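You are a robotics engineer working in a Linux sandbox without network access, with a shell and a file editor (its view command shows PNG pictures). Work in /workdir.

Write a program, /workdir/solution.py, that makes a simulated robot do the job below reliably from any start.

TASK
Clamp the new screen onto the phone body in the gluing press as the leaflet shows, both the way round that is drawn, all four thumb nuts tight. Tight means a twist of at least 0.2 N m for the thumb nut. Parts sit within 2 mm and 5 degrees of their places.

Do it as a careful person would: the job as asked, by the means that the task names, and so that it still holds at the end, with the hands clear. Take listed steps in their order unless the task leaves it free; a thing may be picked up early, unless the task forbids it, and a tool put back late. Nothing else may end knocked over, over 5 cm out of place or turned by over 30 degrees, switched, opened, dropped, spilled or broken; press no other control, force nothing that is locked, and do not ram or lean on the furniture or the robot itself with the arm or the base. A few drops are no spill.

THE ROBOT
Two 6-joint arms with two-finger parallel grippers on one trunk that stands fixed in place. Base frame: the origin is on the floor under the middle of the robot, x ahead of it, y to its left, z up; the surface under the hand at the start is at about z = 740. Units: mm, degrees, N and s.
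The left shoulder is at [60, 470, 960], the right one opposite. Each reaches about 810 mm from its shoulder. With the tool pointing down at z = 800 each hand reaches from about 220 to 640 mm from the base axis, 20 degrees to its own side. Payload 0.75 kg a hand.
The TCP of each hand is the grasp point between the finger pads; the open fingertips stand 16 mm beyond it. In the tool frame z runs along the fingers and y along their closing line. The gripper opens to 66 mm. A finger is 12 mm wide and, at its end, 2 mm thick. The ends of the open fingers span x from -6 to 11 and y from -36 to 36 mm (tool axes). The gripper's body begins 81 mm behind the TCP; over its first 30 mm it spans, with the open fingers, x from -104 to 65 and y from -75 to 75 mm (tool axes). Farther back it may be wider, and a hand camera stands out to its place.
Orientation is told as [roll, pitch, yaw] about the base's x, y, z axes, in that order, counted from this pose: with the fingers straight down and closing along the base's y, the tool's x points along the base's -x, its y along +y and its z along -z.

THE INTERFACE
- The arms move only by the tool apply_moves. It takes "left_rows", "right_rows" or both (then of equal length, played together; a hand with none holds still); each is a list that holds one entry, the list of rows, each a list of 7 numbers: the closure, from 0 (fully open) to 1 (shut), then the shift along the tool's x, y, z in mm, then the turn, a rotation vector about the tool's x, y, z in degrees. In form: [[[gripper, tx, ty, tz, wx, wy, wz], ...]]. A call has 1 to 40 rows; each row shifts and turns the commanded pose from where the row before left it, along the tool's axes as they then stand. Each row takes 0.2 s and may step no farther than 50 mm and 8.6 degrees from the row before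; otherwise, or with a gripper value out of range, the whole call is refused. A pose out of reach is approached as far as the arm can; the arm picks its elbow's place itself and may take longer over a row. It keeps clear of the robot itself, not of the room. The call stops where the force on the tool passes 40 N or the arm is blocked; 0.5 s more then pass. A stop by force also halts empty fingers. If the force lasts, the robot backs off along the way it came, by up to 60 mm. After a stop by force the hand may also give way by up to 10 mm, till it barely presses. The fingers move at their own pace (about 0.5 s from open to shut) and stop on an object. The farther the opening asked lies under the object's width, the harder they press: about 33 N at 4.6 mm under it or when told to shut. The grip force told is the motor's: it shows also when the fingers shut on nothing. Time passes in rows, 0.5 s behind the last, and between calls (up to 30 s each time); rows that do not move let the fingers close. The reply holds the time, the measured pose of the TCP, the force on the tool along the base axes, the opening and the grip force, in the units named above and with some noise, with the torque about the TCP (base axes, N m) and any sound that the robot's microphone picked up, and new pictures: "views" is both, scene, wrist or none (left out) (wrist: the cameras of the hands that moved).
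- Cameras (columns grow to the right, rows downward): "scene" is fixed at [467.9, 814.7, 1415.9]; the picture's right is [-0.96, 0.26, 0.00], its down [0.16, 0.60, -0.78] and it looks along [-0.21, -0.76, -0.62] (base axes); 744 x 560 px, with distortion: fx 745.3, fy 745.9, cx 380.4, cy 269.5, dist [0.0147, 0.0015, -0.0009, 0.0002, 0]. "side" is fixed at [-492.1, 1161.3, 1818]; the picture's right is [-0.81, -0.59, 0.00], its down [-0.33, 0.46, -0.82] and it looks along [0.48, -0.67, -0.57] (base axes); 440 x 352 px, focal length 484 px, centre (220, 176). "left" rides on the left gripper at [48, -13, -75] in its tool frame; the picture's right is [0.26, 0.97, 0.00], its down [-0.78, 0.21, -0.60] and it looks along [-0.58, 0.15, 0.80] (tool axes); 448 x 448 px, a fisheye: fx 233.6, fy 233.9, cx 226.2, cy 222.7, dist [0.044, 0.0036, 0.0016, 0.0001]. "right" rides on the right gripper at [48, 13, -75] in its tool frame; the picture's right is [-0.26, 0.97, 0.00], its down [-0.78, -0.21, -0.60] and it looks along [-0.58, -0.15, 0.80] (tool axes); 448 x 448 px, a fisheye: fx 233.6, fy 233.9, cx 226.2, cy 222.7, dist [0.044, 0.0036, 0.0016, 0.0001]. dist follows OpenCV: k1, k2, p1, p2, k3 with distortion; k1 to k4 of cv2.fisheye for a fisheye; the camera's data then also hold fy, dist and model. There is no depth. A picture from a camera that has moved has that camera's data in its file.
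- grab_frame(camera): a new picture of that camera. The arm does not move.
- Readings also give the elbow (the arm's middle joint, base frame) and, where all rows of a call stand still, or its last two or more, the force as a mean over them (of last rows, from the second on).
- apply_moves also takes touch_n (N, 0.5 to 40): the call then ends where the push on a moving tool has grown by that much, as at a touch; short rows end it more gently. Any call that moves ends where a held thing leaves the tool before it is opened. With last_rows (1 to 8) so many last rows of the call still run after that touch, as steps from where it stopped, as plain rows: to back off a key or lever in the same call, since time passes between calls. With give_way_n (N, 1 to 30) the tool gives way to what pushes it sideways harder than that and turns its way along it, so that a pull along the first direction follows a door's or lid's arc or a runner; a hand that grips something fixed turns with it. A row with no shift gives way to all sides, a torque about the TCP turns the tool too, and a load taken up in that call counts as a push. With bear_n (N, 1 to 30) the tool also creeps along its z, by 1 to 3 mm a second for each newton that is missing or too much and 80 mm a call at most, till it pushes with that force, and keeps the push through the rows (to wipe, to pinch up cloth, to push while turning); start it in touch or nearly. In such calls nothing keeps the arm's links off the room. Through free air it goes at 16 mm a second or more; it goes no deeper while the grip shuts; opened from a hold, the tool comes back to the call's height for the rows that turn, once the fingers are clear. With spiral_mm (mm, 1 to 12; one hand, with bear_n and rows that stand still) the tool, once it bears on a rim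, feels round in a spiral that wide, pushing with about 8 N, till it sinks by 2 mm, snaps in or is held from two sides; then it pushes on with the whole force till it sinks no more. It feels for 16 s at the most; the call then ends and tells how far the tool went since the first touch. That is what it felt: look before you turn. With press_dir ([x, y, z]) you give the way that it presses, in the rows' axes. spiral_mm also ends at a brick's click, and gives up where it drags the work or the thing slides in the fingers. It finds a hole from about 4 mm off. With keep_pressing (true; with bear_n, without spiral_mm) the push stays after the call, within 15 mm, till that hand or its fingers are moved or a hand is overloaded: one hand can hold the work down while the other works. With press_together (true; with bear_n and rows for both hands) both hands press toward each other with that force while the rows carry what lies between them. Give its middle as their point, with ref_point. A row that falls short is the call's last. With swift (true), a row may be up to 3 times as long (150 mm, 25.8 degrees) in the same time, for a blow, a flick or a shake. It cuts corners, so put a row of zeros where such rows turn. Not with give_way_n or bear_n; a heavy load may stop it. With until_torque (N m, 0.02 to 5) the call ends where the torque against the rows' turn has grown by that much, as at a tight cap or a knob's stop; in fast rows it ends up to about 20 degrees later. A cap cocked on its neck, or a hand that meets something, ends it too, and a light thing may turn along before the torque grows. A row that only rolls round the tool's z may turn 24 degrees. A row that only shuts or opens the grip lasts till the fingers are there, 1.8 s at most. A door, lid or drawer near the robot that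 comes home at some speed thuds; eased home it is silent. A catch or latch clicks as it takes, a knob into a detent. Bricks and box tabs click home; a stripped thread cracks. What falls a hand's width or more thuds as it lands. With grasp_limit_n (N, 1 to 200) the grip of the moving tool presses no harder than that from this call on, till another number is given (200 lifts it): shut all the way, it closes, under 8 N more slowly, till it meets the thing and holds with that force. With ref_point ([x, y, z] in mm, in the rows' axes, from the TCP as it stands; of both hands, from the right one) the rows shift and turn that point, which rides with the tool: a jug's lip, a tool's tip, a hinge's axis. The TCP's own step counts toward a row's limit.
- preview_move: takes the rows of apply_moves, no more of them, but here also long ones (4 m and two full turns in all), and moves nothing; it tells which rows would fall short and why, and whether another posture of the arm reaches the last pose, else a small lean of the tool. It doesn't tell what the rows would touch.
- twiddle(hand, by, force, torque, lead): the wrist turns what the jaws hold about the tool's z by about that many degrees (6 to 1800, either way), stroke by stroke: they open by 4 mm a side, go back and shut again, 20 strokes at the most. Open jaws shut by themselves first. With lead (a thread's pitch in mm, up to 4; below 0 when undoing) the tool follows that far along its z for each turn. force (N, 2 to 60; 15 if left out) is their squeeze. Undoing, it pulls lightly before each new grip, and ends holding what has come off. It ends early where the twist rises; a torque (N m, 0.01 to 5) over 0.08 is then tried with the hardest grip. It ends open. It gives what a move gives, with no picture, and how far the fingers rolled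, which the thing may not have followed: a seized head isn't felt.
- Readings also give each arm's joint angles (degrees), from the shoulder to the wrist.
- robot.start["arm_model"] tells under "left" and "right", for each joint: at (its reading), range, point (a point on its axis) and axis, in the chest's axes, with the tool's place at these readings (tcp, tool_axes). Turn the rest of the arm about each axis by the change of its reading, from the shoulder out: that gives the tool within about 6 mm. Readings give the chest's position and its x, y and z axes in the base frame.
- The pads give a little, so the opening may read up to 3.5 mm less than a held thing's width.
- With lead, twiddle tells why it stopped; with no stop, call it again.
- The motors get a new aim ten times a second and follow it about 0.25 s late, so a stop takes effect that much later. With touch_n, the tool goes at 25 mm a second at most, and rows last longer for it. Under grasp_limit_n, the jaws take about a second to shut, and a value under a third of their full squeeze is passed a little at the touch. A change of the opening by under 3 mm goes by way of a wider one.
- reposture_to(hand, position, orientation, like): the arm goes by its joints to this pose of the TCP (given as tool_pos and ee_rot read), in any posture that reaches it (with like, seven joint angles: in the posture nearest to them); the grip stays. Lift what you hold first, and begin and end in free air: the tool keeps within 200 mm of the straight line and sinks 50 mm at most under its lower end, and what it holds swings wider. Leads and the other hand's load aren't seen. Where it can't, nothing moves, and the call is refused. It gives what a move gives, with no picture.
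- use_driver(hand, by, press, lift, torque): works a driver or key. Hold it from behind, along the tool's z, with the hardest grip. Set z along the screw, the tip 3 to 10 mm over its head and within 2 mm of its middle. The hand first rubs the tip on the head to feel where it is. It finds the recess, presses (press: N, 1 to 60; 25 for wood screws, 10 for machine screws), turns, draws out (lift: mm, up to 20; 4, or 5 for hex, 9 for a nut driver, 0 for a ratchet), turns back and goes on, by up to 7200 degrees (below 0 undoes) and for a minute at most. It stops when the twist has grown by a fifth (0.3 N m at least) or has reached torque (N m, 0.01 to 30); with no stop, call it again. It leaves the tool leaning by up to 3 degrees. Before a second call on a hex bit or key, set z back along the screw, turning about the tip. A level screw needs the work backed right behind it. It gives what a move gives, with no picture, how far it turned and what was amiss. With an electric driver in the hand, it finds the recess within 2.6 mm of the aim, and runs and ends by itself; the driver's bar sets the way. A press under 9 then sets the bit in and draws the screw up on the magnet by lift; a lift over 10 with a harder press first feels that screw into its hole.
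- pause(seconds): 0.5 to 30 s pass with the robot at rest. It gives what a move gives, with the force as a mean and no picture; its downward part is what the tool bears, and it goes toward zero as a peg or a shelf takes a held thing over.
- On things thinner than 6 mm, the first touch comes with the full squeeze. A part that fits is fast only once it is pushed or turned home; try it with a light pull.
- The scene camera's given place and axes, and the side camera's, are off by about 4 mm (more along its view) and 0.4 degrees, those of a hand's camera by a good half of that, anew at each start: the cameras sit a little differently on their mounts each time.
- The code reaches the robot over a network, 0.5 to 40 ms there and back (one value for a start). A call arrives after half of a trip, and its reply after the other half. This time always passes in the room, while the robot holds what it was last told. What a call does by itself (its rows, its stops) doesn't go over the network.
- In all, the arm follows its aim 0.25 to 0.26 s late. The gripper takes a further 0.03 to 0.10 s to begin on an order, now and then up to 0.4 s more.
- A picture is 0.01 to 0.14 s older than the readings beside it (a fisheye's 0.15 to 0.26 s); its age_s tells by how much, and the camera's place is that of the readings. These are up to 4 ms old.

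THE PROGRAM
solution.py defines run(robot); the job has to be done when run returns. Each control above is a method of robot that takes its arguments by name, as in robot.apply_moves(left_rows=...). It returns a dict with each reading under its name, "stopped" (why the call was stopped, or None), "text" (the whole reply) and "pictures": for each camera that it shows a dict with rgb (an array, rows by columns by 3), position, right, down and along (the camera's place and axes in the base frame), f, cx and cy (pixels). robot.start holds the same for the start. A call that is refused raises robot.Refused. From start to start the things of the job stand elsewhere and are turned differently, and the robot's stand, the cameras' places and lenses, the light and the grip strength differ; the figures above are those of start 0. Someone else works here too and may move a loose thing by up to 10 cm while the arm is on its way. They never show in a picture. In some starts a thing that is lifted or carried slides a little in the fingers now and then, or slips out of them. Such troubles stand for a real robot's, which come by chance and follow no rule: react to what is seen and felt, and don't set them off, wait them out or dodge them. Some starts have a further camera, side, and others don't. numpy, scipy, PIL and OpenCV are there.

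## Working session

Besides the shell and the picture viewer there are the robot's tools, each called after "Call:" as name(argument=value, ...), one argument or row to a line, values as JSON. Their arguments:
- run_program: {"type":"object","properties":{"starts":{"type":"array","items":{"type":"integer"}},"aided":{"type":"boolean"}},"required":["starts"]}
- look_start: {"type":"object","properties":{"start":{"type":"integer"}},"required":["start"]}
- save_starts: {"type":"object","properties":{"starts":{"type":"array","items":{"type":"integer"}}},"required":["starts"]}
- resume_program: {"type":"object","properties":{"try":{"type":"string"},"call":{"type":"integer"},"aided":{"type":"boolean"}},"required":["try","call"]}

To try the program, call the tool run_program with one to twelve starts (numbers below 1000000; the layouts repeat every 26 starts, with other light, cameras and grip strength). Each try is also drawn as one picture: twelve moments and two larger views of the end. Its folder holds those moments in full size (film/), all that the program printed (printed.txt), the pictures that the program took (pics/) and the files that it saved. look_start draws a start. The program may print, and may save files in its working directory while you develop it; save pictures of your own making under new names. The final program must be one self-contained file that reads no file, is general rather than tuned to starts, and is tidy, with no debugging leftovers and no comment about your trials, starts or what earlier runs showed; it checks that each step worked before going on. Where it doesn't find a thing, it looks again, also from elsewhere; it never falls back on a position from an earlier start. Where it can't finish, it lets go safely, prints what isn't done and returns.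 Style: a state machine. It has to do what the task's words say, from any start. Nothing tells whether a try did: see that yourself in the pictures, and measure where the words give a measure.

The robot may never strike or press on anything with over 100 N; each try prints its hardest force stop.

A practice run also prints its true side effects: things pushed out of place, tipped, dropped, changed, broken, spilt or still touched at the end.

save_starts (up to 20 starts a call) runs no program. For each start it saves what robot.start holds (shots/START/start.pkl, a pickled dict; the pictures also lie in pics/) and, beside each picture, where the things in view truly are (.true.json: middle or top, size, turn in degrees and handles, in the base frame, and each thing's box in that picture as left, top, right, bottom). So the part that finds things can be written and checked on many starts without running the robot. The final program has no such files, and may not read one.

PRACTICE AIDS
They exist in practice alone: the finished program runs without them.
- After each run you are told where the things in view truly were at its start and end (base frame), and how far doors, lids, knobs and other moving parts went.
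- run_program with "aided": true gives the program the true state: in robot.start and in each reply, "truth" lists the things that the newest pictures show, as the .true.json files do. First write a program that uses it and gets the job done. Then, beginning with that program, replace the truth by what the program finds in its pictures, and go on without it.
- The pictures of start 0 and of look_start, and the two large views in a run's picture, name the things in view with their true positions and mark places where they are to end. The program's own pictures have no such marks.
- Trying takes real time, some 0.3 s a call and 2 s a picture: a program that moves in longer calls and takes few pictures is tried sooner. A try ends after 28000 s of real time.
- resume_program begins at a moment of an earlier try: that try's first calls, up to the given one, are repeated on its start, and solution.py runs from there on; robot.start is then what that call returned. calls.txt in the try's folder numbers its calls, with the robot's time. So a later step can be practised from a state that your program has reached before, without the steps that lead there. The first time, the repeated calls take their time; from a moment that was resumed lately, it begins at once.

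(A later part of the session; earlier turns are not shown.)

```bash
cd /workdir; ls; wc -l src/*; cat build.sh; cat dev.py
```

```text
build.sh
cam.py
dev.py
exp.py
fit5.pkl
fit6.pkl
fw.py
lib
mont.py
pics
runs
shots
solution.py
src
start0
t1.py
t10.py
t11.py
t12.py
t13.py
t14.py
t15.py
t16.py
t17.py
t18.py
t19.py
t2.py
t20.py
t21.py
t22.py
t23.py
t24.py
t25.py
t26.py
t27.py
t28.py
t29.py
t3.py
t30.py
t31.py
t32.py
t33.py
t4.py
t5.py
t6.py
t7.py
t8.py
t9.py
v
w17.pkl
z.py
  197 src/a_geometry.py
  197 src/b_view.py
   77 src/c_shapes.py
   94 src/d_world.py
  113 src/e_kinds.py
  188 src/f_find.py
  148 src/g_arm.py
   96 src/h_plan.py
  303 src/i_job.py
 1413 total
#!/bin/bash
# build.sh [experiment file]: dev build; build.sh final: strips dev lines
cd /workdir
if [ "$1" = final ]; then cat src/[a-z]_*.py | grep -v '# DEV' > solution.py
else cat src/[a-z]_*.py $1 dev.py > solution.py; fi
python -m pyflakes solution.py 2>/dev/null; python -c "import ast;ast.parse(open('solution.py').read())"


# ======== development hooks
import pickle, time, os
np.set_printoptions(precision=2, suppress=True, linewidth=200)
_DEV = {"n": 0, "clock": 0.0, "t0": time.process_time()}


def note(*a, detail=False, show=False):
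    s = "%d %.0fs " % (_DEV["n"], _DEV["clock"]) + " ".join("%.2f" % x if isinstance(x, float) else str(x) for x in a)
    with open("notes.txt", "a") as f:
        f.write(s + "\n")
    if show:
        print(s)


def keep(tag, **data):
    with open("keep.pkl", "ab") as f:
        pickle.dump((tag, _DEV["n"], data), f)


def trace(view, tag, kind, fit, extra=None):
    if tag != "find":
        note("   " + tag, kind.name, "%.2f" % fit.share, fit.count, extra / [1, 1, 1, DEG, DEG, DEG])
    keep("trace", what=tag, kind=kind.name, side=view.side, share=fit.share, count=fit.count, extra=extra, X=fit.X,
         marks=getattr(fit, "debug", (np.zeros((0, 2)), []))[:2])


class Logged:
    def __init__(self, robot):
        self._r = robot
        self.start = robot.start
        self.Refused = robot.Refused
        self._log("start", {}, robot.start)

    def _log(self, name, kw, o):
        d = {k: v for k, v in o.items() if k != "pictures"}
        d["pictures"] = {k: dict({a: b for a, b in p.items() if a != "rgb"}, png=cv2.imencode(".png", p["rgb"])[1]) for k, p in o["pictures"].items()}
        d["call"] = (name, kw)
        _DEV["clock"] = o.get("clock", _DEV["clock"])
        with open("log.pkl", "ab") as f:
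            pickle.dump(d, f)

    def __getattr__(self, name):
        def call(**kw):
            o = getattr(self._r, name)(**kw)
            _DEV["n"] += 1
            self._log(name, kw, o)
            return o
        return call


_run = run


def run(robot):
    try:
        _run(Logged(robot))
    finally:
        print("cpu %.0f s" % (time.process_time() - _DEV["t0"]))
```

```bash
cd /workdir; cat src/a_geometry.py src/b_view.py src/c_shapes.py
```

```text
"""Clamp the new screen onto the phone body in the gluing press.

Units are mm and radians.  A pose is a 4x4 matrix; a small motion is a
6-vector (shift, turn) in the frame that it moves.
"""
import copy
import functools
import itertools
from dataclasses import dataclass

import cv2
import numpy as np
from scipy.spatial import ConvexHull
from scipy.spatial.transform import Rotation

cv2.setNumThreads(1)

DEG = np.pi / 180
TABLE = 740.0
UP = np.array([0.0, 0.0, 1.0])


class Trouble(Exception):
    """A step did not work; it may be tried again."""


# ---------------------------------------------------------------- rigid motions

def rx(a):
    c, s = np.cos(a), np.sin(a)
    return np.array([[1, 0, 0], [0, c, -s], [0, s, c]])


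def ry(a):
    c, s = np.cos(a), np.sin(a)
    return np.array([[c, 0, s], [0, 1, 0], [-s, 0, c]])


def rz(a):
    c, s = np.cos(a), np.sin(a)
    return np.array([[c, -s, 0], [s, c, 0], [0, 0, 1]])


def unit(v):
    v = np.asarray(v, float)
    return v / (np.linalg.norm(v, axis=-1, keepdims=True) + 1e-12)


def pose(R=None, p=(0, 0, 0)):
    T = np.eye(4)
    if R is not None:
        T[:3, :3] = R
    T[:3, 3] = p
    return T


def shifted(T, d):
    """The pose moved by d along the world's axes."""
    return pose(T[:3, :3], T[:3, 3] + d)


def inv(T):
    return pose(T[:3, :3].T, -T[:3, :3].T @ T[:3, 3])


def carry(T, points):
    return np.asarray(points, float) @ T[:3, :3].T + T[:3, 3]


def turn(v):
    return cv2.Rodrigues(np.array(v, float))[0]


def turn_vector(R):
    return Rotation.from_matrix(R).as_rotvec()


def turn_onto(a, b):
    """The shortest turn that takes the direction a to b."""
    axis = np.cross(a, b)
    return turn(unit(axis) * np.arctan2(np.linalg.norm(axis), np.dot(a, b)))


def motion(x):
    return pose(turn(x[3:]), x[:3])


def motion_of(T):
    return np.r_[T[:3, 3], turn_vector(T[:3, :3])]


def adjoint(T):
    R = T[:3, :3]
    A = np.zeros((6, 6))
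    A[:3, :3] = A[3:, 3:] = R
    A[:3, 3:] = np.cross(T[:3, 3], R.T).T
    return A


def yaw_of(T):
    return np.arctan2(T[1, 0], T[0, 0])


def lean_of(T):
    """The angle between a pose's z axis and the vertical line."""
    return np.arccos(np.minimum(1.0, np.abs(T[..., 2, 2])))


def wrap(a, period=2 * np.pi):
    return (a + period / 2) % period - period / 2


def spread(*sigmas):
    """A covariance from three deviations in mm and three in degrees."""
    return np.diag(np.array(sigmas, float) * [1, 1, 1, DEG, DEG, DEG]) ** 2


def apart(a, b):
    """The horizontal distance between two poses."""
    return np.hypot(*(a[:2, 3] - b[:2, 3]))


# ---------------------------------------------------------------- the robot's build

HANDS = ("left", "right")
SHOULDER = {"left": np.array([60.0, 470.0, 960.0]), "right": np.array([60.0, -470.0, 960.0])}
UPPER_ARM, FOREARM, HAND = np.array([59.55, 0.0, 300.0]), 300.0, 199.75
DOWN = np.diag([-1.0, 1.0, -1.0])
WIDE = 66.0
REACH = 598.0
TIP = np.array([2.5, 0.0, 16.4])


def forward(side, q):
    """The tool's pose at these joint angles, and its Jacobian in the tool's frame."""
    R1 = rz(q[0])
    R2 = R1 @ ry(q[1])
    R3 = R2 @ ry(q[2])
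    R4 = R3 @ rz(q[3])
    R5 = R4 @ ry(q[4])
    R6 = R5 @ rz(q[5])
    shoulder = SHOULDER[side]
    elbow = shoulder + R2 @ UPPER_ARM
    wrist = elbow + R3[:, 2] * FOREARM
    tcp = wrist + R6[:, 2] * HAND
    axes = np.array([UP, R1[:, 1], R1[:, 1], R3[:, 2], R4[:, 1], R5[:, 2]])
    levers = tcp - np.array([shoulder, shoulder, elbow, wrist, wrist, wrist])
    return pose(R6, tcp), np.vstack([(np.cross(axes, levers) @ R6).T, (axes @ R6).T])


def stretch(side, T):
    """How far the wrist is from the shoulder at this tool pose (or these poses)."""
    return np.linalg.norm(T[..., :3, 3] - T[..., :3, 2] * HAND - SHOULDER[side], axis=-1)


def joints(side, T):
    """The elbow-up joint angles for a tool pose (or for several)."""
    x, y, z = np.moveaxis(T[..., :3, 3] - T[..., :3, 2] * HAND - SHOULDER[side], -1, 0)
    upper, crank = np.linalg.norm(UPPER_ARM), np.arctan2(UPPER_ARM[0], UPPER_ARM[2])
    bend = np.arccos(np.clip((x * x + y * y + z * z - upper ** 2 - FOREARM ** 2) / (2 * upper * FOREARM), -1, 1))
    swing = np.arctan2(y, x)
    shoulder = (np.arctan2(np.hypot(x, y), z) - crank
                - np.arctan2(FOREARM * np.sin(bend), upper + FOREARM * np.cos(bend)))
    pitch = shoulder + bend + crank
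    along = np.stack([np.cos(swing) * np.sin(pitch), np.sin(swing) * np.sin(pitch), np.cos(pitch)], -1)
    across = np.stack([-np.sin(swing), np.cos(swing), 0 * swing], -1)
    M = np.stack([np.cross(across, along), across, along], -2) @ T[..., :3, :3]
    return np.stack([swing, shoulder, bend + crank, np.arctan2(M[..., 1, 2], M[..., 0, 2]),
                     np.arccos(np.clip(M[..., 2, 2], -1, 1)), np.arctan2(M[..., 2, 1], -M[..., 2, 0])], -1)


def within_reach(side, T, reach=REACH):
    """The pose, drawn level toward the shoulder as far as the arm needs."""
    w = T[:3, 3] - T[:3, 2] * HAND - SHOULDER[side]
    over = np.hypot(*w[:2]) - np.sqrt(reach ** 2 - w[2] ** 2)
    return shifted(T, -max(over, 0.0) * unit(w * (1, 1, 0)))


def hand_at(x, y, z, lean=0.0):
    """A tool pose with the fingers down, tipped forward by lean degrees."""
    return pose(ry(-lean * DEG) @ DOWN, (x, y, z))


def nominal_mount(side):
    """The hand camera's pose in the tool's frame, as built."""
    s = 1 if side == "right" else -1
    return pose(rz((90 + s * 14.83) * DEG) @ rx(-36.6 * DEG), (47.65, s * 12.65, -75.0))


def read_pose(side, reply):
    """The tool's pose by the motors; a picture's axes tell its turn more finely."""
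    R = Rotation.from_euler("xyz", reply[side + "_ee_rot"], degrees=True).as_matrix() @ DOWN
    picture = reply["pictures"].get(side)
    if picture is not None:
        axes = np.array([picture["right"], picture["down"], picture["along"]]).T
        R = Rotation.from_matrix(axes @ nominal_mount(side)[:3, :3].T).as_matrix()
    return pose(R, reply[side + "_tool_pos"])


# ---------------------------------------------------------------- pictures

def ring(radius, z, n=24, centre=(0, 0)):
    a = (np.arange(n) + 0.5) * 2 * np.pi / n
    return np.c_[centre[0] + radius * np.cos(a), centre[1] + radius * np.sin(a), np.full(n, float(z))]


# One finger as convex pieces in the tool's frame, y counted from its gripping face.
FINGER_PIECES = (
    np.array([(-2, 0, 16.3), (7, 0, 16.8), (7.5, 2.4, 16.8), (-2, 2.2, 16.3), (9.2, 4.7, 12), (15.7, 18.1, -20),
              (17, 22, -36), (17, 5, -36), (-27, 6.6, -55), (-27, 26, -55)]),
    np.array([(x, y, z) for x, z, _ in ring(10, 0, 10, (17.5, -45)) for y in (4.5, 28)]),
    np.array([(x, y, z) for x, z in ((-24, -54), (20, -50), (20, -74), (-24, -74)) for y in (5.5, 27)]),
)


def fingers(opening):
    return [(piece + (0, opening / 2, 0)) * (1, s, 1) for piece in FINGER_PIECES for s in (1, -1)]


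def grown(image, by):
    """An image with its high values spread by so many pixels, or its low ones if by is negative."""
    disc = cv2.getStructuringElement(cv2.MORPH_ELLIPSE, (2 * abs(by) + 1,) * 2)
    return (cv2.dilate if by > 0 else cv2.erode)(image, disc)


def lattice(reach, gap, heights=(0,)):
    steps = np.arange(-(reach // gap), reach // gap + 1) * gap
    return np.array(list(itertools.product(steps, steps, heights)))


@functools.lru_cache(4)
def fisheye_rays(shape, fx, fy, cx, cy, d):
    """The direction that each pixel looks in."""
    x, y = np.meshgrid((np.arange(shape[1]) - cx) / fx, (np.arange(shape[0]) - cy) / fy)
    t = r = np.hypot(x, y) + 1e-9
    for _ in range(6):
        s = t * t
        t = r / (1 + s * (d[0] + s * (d[1] + s * (d[2] + s * d[3]))))
    return np.dstack([x / r * np.sin(t), y / r * np.sin(t), np.cos(t)])


def colours(rgb):
    """Lightness, green against red and green against blue; shadows leave the last two alone."""
    r, g, b = cv2.split(rgb)
    return cv2.merge([(r + 2 * g + b - 24) / 10.2, 100 * np.log(g / r), 100 * np.log(g / b)])


@dataclass
class Edges:
    """Points on a thing's edges, the way to the outside there, and the step in colour that way."""
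    point: np.ndarray
    along: np.ndarray
    outward: np.ndarray
    step: np.ndarray

    @staticmethod
    def of(point, along, outward, step):
        return Edges(*(np.broadcast_to(np.asarray(v, float), (len(point), 3)) for v in (point, along, outward, step)))

    @staticmethod
    def join(parts):
        return Edges(*(np.concatenate(column) for column in zip(*(vars(p).values() for p in parts))))

    def __getitem__(self, keep):
        return Edges(*(v[keep] for v in vars(self).values()))


@dataclass
class Fit:
    """A thing's pose in a camera's frame, how well it is known, and how well the edges agree."""
    X: np.ndarray
    info: np.ndarray
    share: float
    count: int


class View:
    """One picture of a hand's fisheye camera."""

    def __init__(self, side, reply):
        self.side = side
        self.lens = reply["pictures"][side]
        self.read = read_pose(side, reply)
        self.opening = reply[side + "_opening"]
        self.rgb = cv2.GaussianBlur(self.lens["rgb"].astype(np.float32), (0, 0), 0.6) + 6
        self.colour = colours(self.rgb)
        self.free = np.zeros(self.colour.shape[:2], np.uint8)
        cv2.circle(self.free, (int(self.lens["cx"]), int(self.lens["cy"])), 256, 1, -1)
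        self.free[:2] = self.free[:, :2] = self.free[:, -2:] = self.free[405:] = 0
        self.slopes = [cv2.GaussianBlur(cv2.Sobel(self.colour, cv2.CV_32F, *d) / 8, (0, 0), 1.2) for d in ((1, 0), (0, 1))]

    def project(self, q):
        c, d = self.lens, self.lens["dist"]
        r = np.hypot(q[..., 0], q[..., 1]) + 1e-9
        t = np.arctan2(r, q[..., 2])
        s = t * t
        k = t * (1 + s * (d[0] + s * (d[1] + s * (d[2] + s * d[3])))) / r
        return np.stack([c["f"] * q[..., 0] * k + c["cx"], c["fy"] * q[..., 1] * k + c["cy"]], -1)

    def rays(self):
        c = self.lens
        return fisheye_rays(self.free.shape, c["f"], c["fy"], c["cx"], c["cy"], tuple(c["dist"]))

    @staticmethod
    def sample(image, uv, mode=cv2.INTER_LINEAR):
        shape = uv.shape[:-1]
        grid = uv.reshape(-1, shape[-1], 2).astype(np.float32)
        return cv2.remap(image, grid, None, mode).reshape(shape + image.shape[2:])

    def outline(self, X, pieces):
        """The pixels that these convex pieces cover."""
        mask = np.zeros_like(self.free)
        for piece in pieces:
            q = carry(X, piece)
            q = np.vstack([q] + [(w * q[:, None] + (1 - w) * q).reshape(-1, 3) for w in (0.25, 0.5)][:2 * (len(q) < 30)])
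            q = q[q[:, 2] > 0.25 * np.linalg.norm(q, axis=1)]
            if len(q) > 2:
                hull = cv2.convexHull(np.round(self.project(q) * 16).astype(np.int32))
                cv2.fillConvexPoly(mask, hull, 1, shift=4)
        return mask

    def without(self, X, pieces, margin=2):
        """This view with what the pieces cover left out."""
        view = copy.copy(self)
        view.free = self.free & (1 - grown(self.outline(X, pieces), margin))
        return view

    def normals(self, X, edges):
        """Where the edges' points fall in the picture, and the way to the outside there."""
        q, R = carry(X, edges.point), X[:3, :3]
        uv = self.project(q)
        t = unit(self.project(q + 0.05 * edges.along @ R.T) - uv)
        n = np.c_[-t[:, 1], t[:, 0]]
        out = self.project(q + 0.05 * edges.outward @ R.T) - uv
        return uv, n * np.where((out * n).sum(1) < 0, -1, 1)[:, None]

    def find_edges(self, uv, n, edges, reach):
        """The likeliest step in colour within reach of each point, across its edge."""
        k = np.arange(-reach - 1.5, reach + 1.51, 0.5)
        t = np.c_[n[:, 1], -n[:, 0]]
        grid = (uv[:, None, None] + n[:, None, None] * k[:, None]
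                + t[:, None, None] * np.array([-1.0, 0.0, 1.0])[:, None, None])
        rgb = self.sample(self.rgb, grid, cv2.INTER_CUBIC).mean(1)
        tint = 100 * rgb / np.maximum(rgb.mean(1, keepdims=True), 6)
        colour = np.dstack([rgb @ (1, 2, 1) / 10.2, tint @ (-1, 1, 0), tint @ (0, 1, -1)])
        free = self.sample(self.free, grid[:, 1], cv2.INTER_NEAREST) > 0
        power = ((colour[:, 4:] - colour[:, :-4]) / 2 * edges.step[:, None]).sum(2)
        before, here, after, k = power[:, :-2], power[:, 1:-1], power[:, 2:], k[3:-3]
        peak = (here >= after) & (here > before) & (here > 1) & free[:, 4:-2] & free[:, 2:-4]
        merit = peak * np.sqrt(np.abs(here)) * np.exp(-0.5 * (k / (0.8 * reach)) ** 2)
        best = np.arange(len(uv)), merit.argmax(1)
        curve = np.minimum(before[best] - 2 * here[best] + after[best], -1e-6)
        offset = k[best[1]] + 0.25 * (before[best] - after[best]) / curve
        return uv + n * offset[:, None], merit[best] > 0

    def search(self, model, starts, shifts):
        """Of these poses, each moved by these shifts in its own frame, the one whose edges show best."""
        best = -np.inf, starts[0]
        for X in starts:
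            edges = model(inv(X)[:3, 3])
            edges = edges[::max(1, len(edges.point) // 80)]
            n = self.normals(X, edges)[1]
            uv = self.project(carry(X, edges.point + shifts[:, None]))
            step = (self.sample(self.slopes[0], uv) * n[:, :1] + self.sample(self.slopes[1], uv) * n[:, 1:]) * edges.step
            score = np.where(self.sample(self.free, uv, cv2.INTER_NEAREST), np.clip(step.sum(2), -0.5, 2), 0.4).mean(1)
            if score.max() > best[0]:
                best = score.max(), X @ pose(p=shifts[score.argmax()])
        return best[1]

    def fit(self, model, X0, cov, start=None, reaches=(6, 4, 3, 2, 2)):
        """Move a thing from start till its edges lie on the picture's, held back by the belief X0, cov."""
        X = X0 if start is None else start
        prior = np.linalg.inv(cov)
        for reach in reaches:
            edges = model(inv(X)[:3, 3])
            if len(edges.point):
                edges = edges[self.sample(self.free, self.project(carry(X, edges.point)), cv2.INTER_NEAREST) > 0]
            if len(edges.point) < 8:
                return Fit(X0, np.zeros((6, 6)), 0.0, 0)
            uv, n = self.normals(X, edges)
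            target, found = self.find_edges(uv, n, edges, reach)
            for width in (0.5, 0.3, 0.25):
                q = carry(X, edges.point)
                uv = self.project(q)
                slope = np.stack([((self.project(q + 0.01 * X[:3, j]) - uv) * n).sum(1) * 100 for j in range(3)], 1)
                J = np.c_[slope, np.cross(edges.point, slope)]
                miss = ((target - uv) * n).sum(1)
                weight = found / (1 + (miss / (reach * width)) ** 2) ** 2
                info = (J.T * weight) @ J
                X = X @ motion(np.linalg.solve(info + prior, J.T @ (weight * miss) - prior @ motion_of(inv(X0) @ X)))
        agree = found & (np.abs(miss) < 0.8)
        fit = Fit(X, info, agree.mean(), int(agree.sum()))
        self.debug = fit.debug = (uv, agree, miss, edges, n, target, found)  # DEV
        return fit


# ---------------------------------------------------------------- what the things look like

def stations(a, b, gap):
    a, b = np.asarray(a, float), np.asarray(b, float)
    n = max(1, round(np.linalg.norm(b - a) / gap))
    return a + (b - a) * ((np.arange(n) + 0.5) / n)[:, None]


def drawn(corners, gap, step):
    """The edges of a level figure whose corners run anticlockwise."""
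    corners = np.asarray(corners, float)
    return Edges.join([Edges.of(stations(a, b, gap), unit(b - a), np.cross(unit(b - a), UP), step)
                       for a, b in zip(corners, np.roll(corners, -1, 0))])


def oblong(length, width, z, radius=0.0, centre=(0, 0)):
    """The corners of a level rectangle, rounded by radius."""
    arc = np.linspace(0, np.pi / 2, 4) if radius else np.zeros(1)
    return np.array([(centre[0] + sx * (length / 2 - radius) + radius * np.cos(a + k * np.pi / 2),
                      centre[1] + sy * (width / 2 - radius) + radius * np.sin(a + k * np.pi / 2), z)
                     for k, (sx, sy) in enumerate(((1, 1), (-1, 1), (-1, -1), (1, -1))) for a in arc])


def prism(corners, height):
    return np.vstack([corners, corners + height * UP])


class Shape:
    """A thing made of convex pieces, with marks on its top faces; its origin is on its underside."""

    def __init__(self, pieces, gap, step, marks=()):
        self.pieces = [np.asarray(piece, float) for piece in pieces]
        self.marks = list(marks)
        self.planes, edges, faces, owner = [], [], [], []
        for k, piece in enumerate(self.pieces):
            hull = ConvexHull(piece)
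            self.planes.append(np.unique(hull.equations.round(5), axis=0))
            for i, neighbours in enumerate(hull.neighbors):
                for corner, j in enumerate(neighbours):
                    n1, n2 = hull.equations[i, :3], hull.equations[j, :3]
                    if i < j and n1 @ n2 < 0.999:
                        a, b = piece[np.delete(hull.simplices[i], corner)]
                        points = stations(a, b, gap)
                        edges.append(Edges.of(points, unit(b - a), unit(n1 + n2), step))
                        faces += [(n1, n2)] * len(points)
                        owner += [k] * len(points)
        self.edges, self.faces, self.owner = Edges.join(edges), np.array(faces), np.array(owner)

    def __call__(self, eye):
        """The outline and the marks as seen from eye."""
        facing = (self.faces * (eye - self.edges.point)[:, None]).sum(2) > 0
        rim = facing[:, 0] != facing[:, 1]
        edges, owner = self.edges[rim], self.owner[rim]
        sight = unit(eye - edges.point)
        beside = edges.point + 0.5 * unit(edges.outward - sight * (sight * edges.outward).sum(1)[:, None])
        clear = np.ones(len(owner), bool)
        for k, planes in enumerate(self.planes if len(self.planes) > 1 else ()):
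            rate, height = sight @ planes[:, :3].T + 1e-9, beside @ planes[:, :3].T + planes[:, 3]
            enter = np.where(rate < 0, -height / rate, -np.inf).max(1)
            leave = np.where(rate > 0, -height / rate, np.inf).min(1)
            clear &= (enter > leave) | (owner == k)
        return Edges.join([edges[clear]] + [mark[unit(eye - mark.point)[:, 2] > 0.3] for mark in self.marks])


def finger_edges(opening):
    """The fingers' outline where it stands against the room, in the tool's frame."""
    lines = (((-2.55, 0.34, 13.0), (-25.05, 6.52, -50.0), 2.5, (-1, -1, 0)),
             ((7.0, 0.05, 16.7), (-2.0, -0.05, 16.15), 1.1, (0, -1, 1)),
             ((15.67, 18.14, -20.0), (9.18, 4.67, 12.0), 1.7, (1, 1, 1)))
    parts = []
    for s in (1, -1):
        for a, b, gap, outward in lines:
            a, b = (np.add(v, (0, opening / 2, 0)) * (1, s, 1) for v in (a, b))
            parts.append(Edges.of(stations(a, b, gap), unit(b - a), np.multiply(outward, (1, s, 1)), (0.4, 0, 0)))
    return Edges.join(parts)
```

```bash
cd /workdir; cat src/d_world.py src/e_kinds.py
```

```text
# ---------------------------------------------------------------- where things are

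class World:
    """A Kalman filter over each arm's errors, the press's pose, and the pose of the one thing in question.

    An arm's error is an offset in each joint, and a small wander of the tool that fades as the arm moves.
    """
    OFFSETS = np.array([0.7, 0.7, 0.7, 2.2, 2.2, 2.2]) * DEG
    WANDER = spread(0.8, 0.8, 0.8, 0.35, 0.35, 0.35)
    SLOT = {"left": slice(0, 12), "right": slice(12, 24), "press": slice(24, 30), "thing": slice(30, 36)}

    def __init__(self):
        self.mount = {side: nominal_mount(side) for side in HANDS}
        self.error = {side: np.zeros(12) for side in HANDS}
        self.last = {side: None for side in HANDS}
        self.pose = {"press": np.eye(4), "thing": np.eye(4)}
        self.cov = np.zeros((36, 36))
        for side in HANDS:
            k = self.SLOT[side].start
            self.cov[k:k + 6, k:k + 6] = np.diag(self.OFFSETS ** 2)
            self.cov[k + 6:k + 12, k + 6:k + 12] = self.WANDER

    def true(self, side, read):
        """Where the tool is when the motors read this pose."""
        return forward(side, joints(side, read) + self.error[side][:6])[0] @ motion(self.error[side][6:])

    def reading(self, side, T):
        """The joint angles that the motors read when the tool is at T."""
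        return joints(side, T @ inv(motion(self.error[side][6:]))) - self.error[side][:6]

    def camera(self, view):
        return self.true(view.side, view.read) @ self.mount[view.side]

    def calibrate(self, view):
        """Find how the camera sits on its mount from the fingers' outline."""
        edges = finger_edges(view.opening)
        fit = view.fit(lambda eye: edges, inv(nominal_mount(view.side)), spread(2, 2, 2.5, 0.15, 0.15, 0.15),
                       reaches=(12, 8, 5, 3, 2, 2))
        if fit.share > 0.6:
            self.mount[view.side] = inv(fit.X)
        return fit.share > 0.6

    def travel(self, side, read):
        """Let the tool's wander fade over the way that the arm has gone."""
        if self.last[side] is not None:
            step = motion_of(inv(self.last[side]) @ read)
            keep = np.exp(-np.linalg.norm(step[:3]) / 500 - np.linalg.norm(step[3:]) / 1.5 - 0.01)
            k = slice(self.SLOT[side].start + 6, self.SLOT[side].stop)
            self.error[side][6:] *= keep
            self.cov[k] *= keep
            self.cov[:, k] *= keep
            self.cov[k, k] += (1 - keep ** 2) * self.WANDER
        self.last[side] = read

    def suppose(self, slot, T, cov):
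        k = self.SLOT[slot]
        self.pose[slot] = T
        self.cov[k] = self.cov[:, k] = 0
        self.cov[k, k] = cov

    def respin(self, slot, angle):
        """Turn the frame of a round thing about its own axis."""
        k, A = self.SLOT[slot], adjoint(pose(rz(-angle)))
        self.pose[slot] = self.pose[slot] @ pose(rz(angle))
        self.cov[k] = A @ self.cov[k]
        self.cov[:, k] = self.cov[:, k] @ A.T

    def doubt(self, slot, cov):
        self.cov[self.SLOT[slot], self.SLOT[slot]] += cov

    def expect(self, view, slot):
        """A thing's pose in the camera's frame, its covariance, and its derivative by the state."""
        side = view.side
        tool = self.true(side, view.read)
        back = -adjoint(inv(self.pose[slot]) @ tool)
        H = np.zeros((6, 36))
        H[:, self.SLOT[side]] = np.hstack([back @ forward(side, joints(side, view.read))[1], back])
        H[:, self.SLOT[slot]] = np.eye(6)
        X = inv(tool @ self.mount[side]) @ self.pose[slot]
        return X, H @ self.cov @ H.T + spread(0.1, 0.1, 0.15, 0.04, 0.04, 0.04), H

    def absorb(self, view, slot, fit):
        X0, S, H = self.expect(view, slot)
        Si = np.linalg.inv(S)
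        gain = self.cov @ H.T @ Si
        change = gain @ motion_of(inv(X0) @ fit.X)
        self.cov = self.cov - gain @ (S - np.linalg.inv(fit.info + Si)) @ gain.T
        self.cov = (self.cov + self.cov.T) / 2
        for side in HANDS:
            self.error[side] = self.error[side] + change[self.SLOT[side]]
        for name in self.pose:
            self.pose[name] = self.pose[name] @ motion(change[self.SLOT[name]])


# ---------------------------------------------------------------- the things of the job

@dataclass(eq=False)
class Kind:
    """A kind of thing: its looks, the coloured patch that gives it away, and how it is gripped."""
    name: str
    shapes: tuple
    tint: str
    area: tuple             # the patch's least and greatest area
    period: float           # the turn after which the thing looks the same; 0 if it is round
    rest: float             # the likeliest height of its underside
    gate: float = 0.0       # the height in the press at which it meets what guides it
    grips: tuple = ()       # x, y, the tool's yaw in degrees and the width, in the thing's frame
    band: tuple = (0, 0)    # the heights on the thing between which the fingertips hold it
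    pieces: list = None
    patch: list = None

    def __post_init__(self):
        self.pieces = self.pieces or [piece for shape in self.shapes for piece in shape.pieces]
        self.patch = self.patch or self.pieces
        self.corners = np.vstack(self.pieces)
        self.mark = np.vstack(self.patch).mean(0)
        self.radius = np.hypot(*self.corners[:, :2].T).max()
        self.small = self.radius < 30

    def __call__(self, eye):
        return Edges.join([shape(eye) for shape in self.shapes])

    def alike(self):
        """The turns that leave the thing as it was."""
        return [pose(rz(a)) for a in np.arange(0, 2 * np.pi - 0.01, self.period or 15 * DEG)]


def arrow(tip, foot, half, z):
    return np.array([(tip, 0, z), (foot, -half, z), (foot, half, z)], float)


def across(width):
    return (0, 0, 0, width), (0, 0, 180, width)


def all_round(width):
    return tuple((0, 0, yaw, width) for yaw in range(0, 360, 15))


QUARTERS = ((1, 1), (-1, 1), (-1, -1), (1, -1))
STUDS = [(92.0 * sx, 34.3 * sy) for sx, sy in QUARTERS]
BASE_TOP, PIN_TOP, BLOCK_TOP, STUD_TOP = 14.0, 22.5, 30.8, 54.7
POSTS = [prism(ring(r, BASE_TOP, 8, stud), top - BASE_TOP) for stud in STUDS for r, top in ((6.5, 34), (4, STUD_TOP))]
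BASE_ARROW, SCREEN_ARROW = arrow(-106.6, -84, 13.25, BASE_TOP), arrow(-46, -29.5, 10, 3)
BASE_EDGES = Edges.join([drawn(oblong(220, 110, BASE_TOP), 2.5, (0, 0.6, 0)), drawn(BASE_ARROW, 1.5, (0, 0.15, 0))])
LEG = np.array([(x, y, z) for x, z in ((0, 0), (13.1, 0), (13.1, 16.8), (1.7, 16.8), (0, 14.6)) for y in (-16, 13.1)])
BOARD = oblong(31.6, 46.5, 8, centre=(-41, 0))
HANDLE = prism(oblong(68, 15, 8), 23.5)

PRESS = Kind(
    "press", (lambda eye: BASE_EDGES,), "orange", (60, 520), 2 * np.pi, TABLE,
    pieces=[prism(oblong(220, 110, 0), BASE_TOP)] + POSTS, patch=[BASE_ARROW])
BLOCK = Kind(
    "corner block", (Shape([LEG, LEG[:, [1, 0, 2]]], 1.2, (0.3, 0, 0),
                           [drawn(ring(2.7, 16.8, 12, hole), 2, (0.6, 0, 0)) for hole in ((8, -8), (-8, 8))]),),
    "black", (330, 1700), 2 * np.pi, 744, PIN_TOP, band=(4, 16.8),
    grips=tuple((x, y, yaw + flip, width) for flip in (0, 180) for x, y, yaw, width in (
        (6.55, -1.45, 0, 29.1), (-1.45, 6.55, 90, 29.1), (6.55, -10, 90, 13.1), (-10, 6.55, 0, 13.1))))
PAD = Kind(
    "silicone pad", (Shape([prism(oblong(126, 58, 0, 3.5), 5)], 2.5, (0, 0.1, -0.05)),),
    "red", (3000, 11000), np.pi, 751, BLOCK_TOP, across(58), (-0.5, 5))
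BODY = Kind(
    "phone body", (Shape([prism(oblong(126, 58, 0, 5), 8)], 2.5, (0, 0.12, -0.1),
                         [drawn(BOARD, 2.5, (0, -0.15, 0)), drawn(oblong(60, 44.7, 8, centre=(9, 0)), 2.5, (0.4, 0, 0)),
                          drawn(oblong(13.7, 44.7, 8, centre=(50, 0)), 2.5, (0.4, 0, 0))]),),
    "green", (500, 2000), 2 * np.pi, 751, BLOCK_TOP, across(58), (0.5, 8), patch=[BOARD])
SCREEN = Kind(
    "screen", (Shape([prism(oblong(126, 57.8, 0, 6), 3)], 2.5, (-0.2, 0, 0),
                     [drawn(oblong(98.3, 51.8, 3, centre=(1.2, 0)), 2.5, (0.15, 0, 0)),
                      drawn(SCREEN_ARROW, 1.5, (-0.2, 0.05, 0))]),),
    "orange", (60, 350), 2 * np.pi, 751, BLOCK_TOP, across(58), (-1.5, 3), patch=[SCREEN_ARROW])
PLATE = Kind(
    "pressure plate", (Shape([prism(oblong(212, 94, 0), 8)], 3, (0.3, -1.0, 0),
                             [drawn(ring(4.6, 8, 10, stud), 3, (-0.3, 1.0, 0)) for stud in STUDS]),
                       Shape([HANDLE], 2, (0.3, 0, 0))),
    "black", (750, 4500), np.pi, 741, STUD_TOP, across(15), (13, 31.5), patch=[HANDLE])
WASHER = Kind(
    "washer", (Shape([prism(ring(10, 0), 3.8)], 2, (-0.3, 0, 0), [drawn(ring(4.4, 3.8, 16), 2, (0.3, 0, 0))]),),
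    "white", (150, 520), 0, 749, STUD_TOP, all_round(20), (-1, 3.8))
NUT = Kind(
    "thumb nut", (Shape([prism(ring(13.25, 6), 8.2), prism(ring(7.3, 0, 16), 6)], 1.7, (0, 0.1, -0.1),
                        [drawn(ring(4.3, 14.2, 16), 2, (0.3, 0, 0))]),),
    "brass", (280, 1100), 0, 743, STUD_TOP, all_round(26.5), (3.5, 14.2))
PARTS = (BLOCK, PAD, BODY, SCREEN, PLATE, WASHER, NUT)


@dataclass(eq=False)
class Thing:
    """A loose part in the room's frame, or a part's place in the press's frame."""
    kind: Kind
    pose: np.ndarray
    merit: float = 0.0


# The leaflet's steps, each with its places in the press, whose arrow points along -x.
STEPS = (
    [Thing(BLOCK, pose(rz(k * np.pi / 2), (63.4 * sx, 29.4 * sy, BASE_TOP))) for k, (sx, sy) in enumerate(QUARTERS)],
    [Thing(PAD, pose(p=(0, 0, BASE_TOP)))],
    [Thing(BODY, pose(p=(0, 0, 19)))],
    [Thing(SCREEN, pose(p=(0, 0, 27)))],
    [Thing(PAD, pose(p=(0, 0, 30)))],
    [Thing(PLATE, pose(p=(0, 0, 35)))],
    [Thing(WASHER, pose(p=(*stud, 43))) for stud in STUDS],
    [Thing(NUT, pose(p=(*stud, 47))) for stud in STUDS],
)
```

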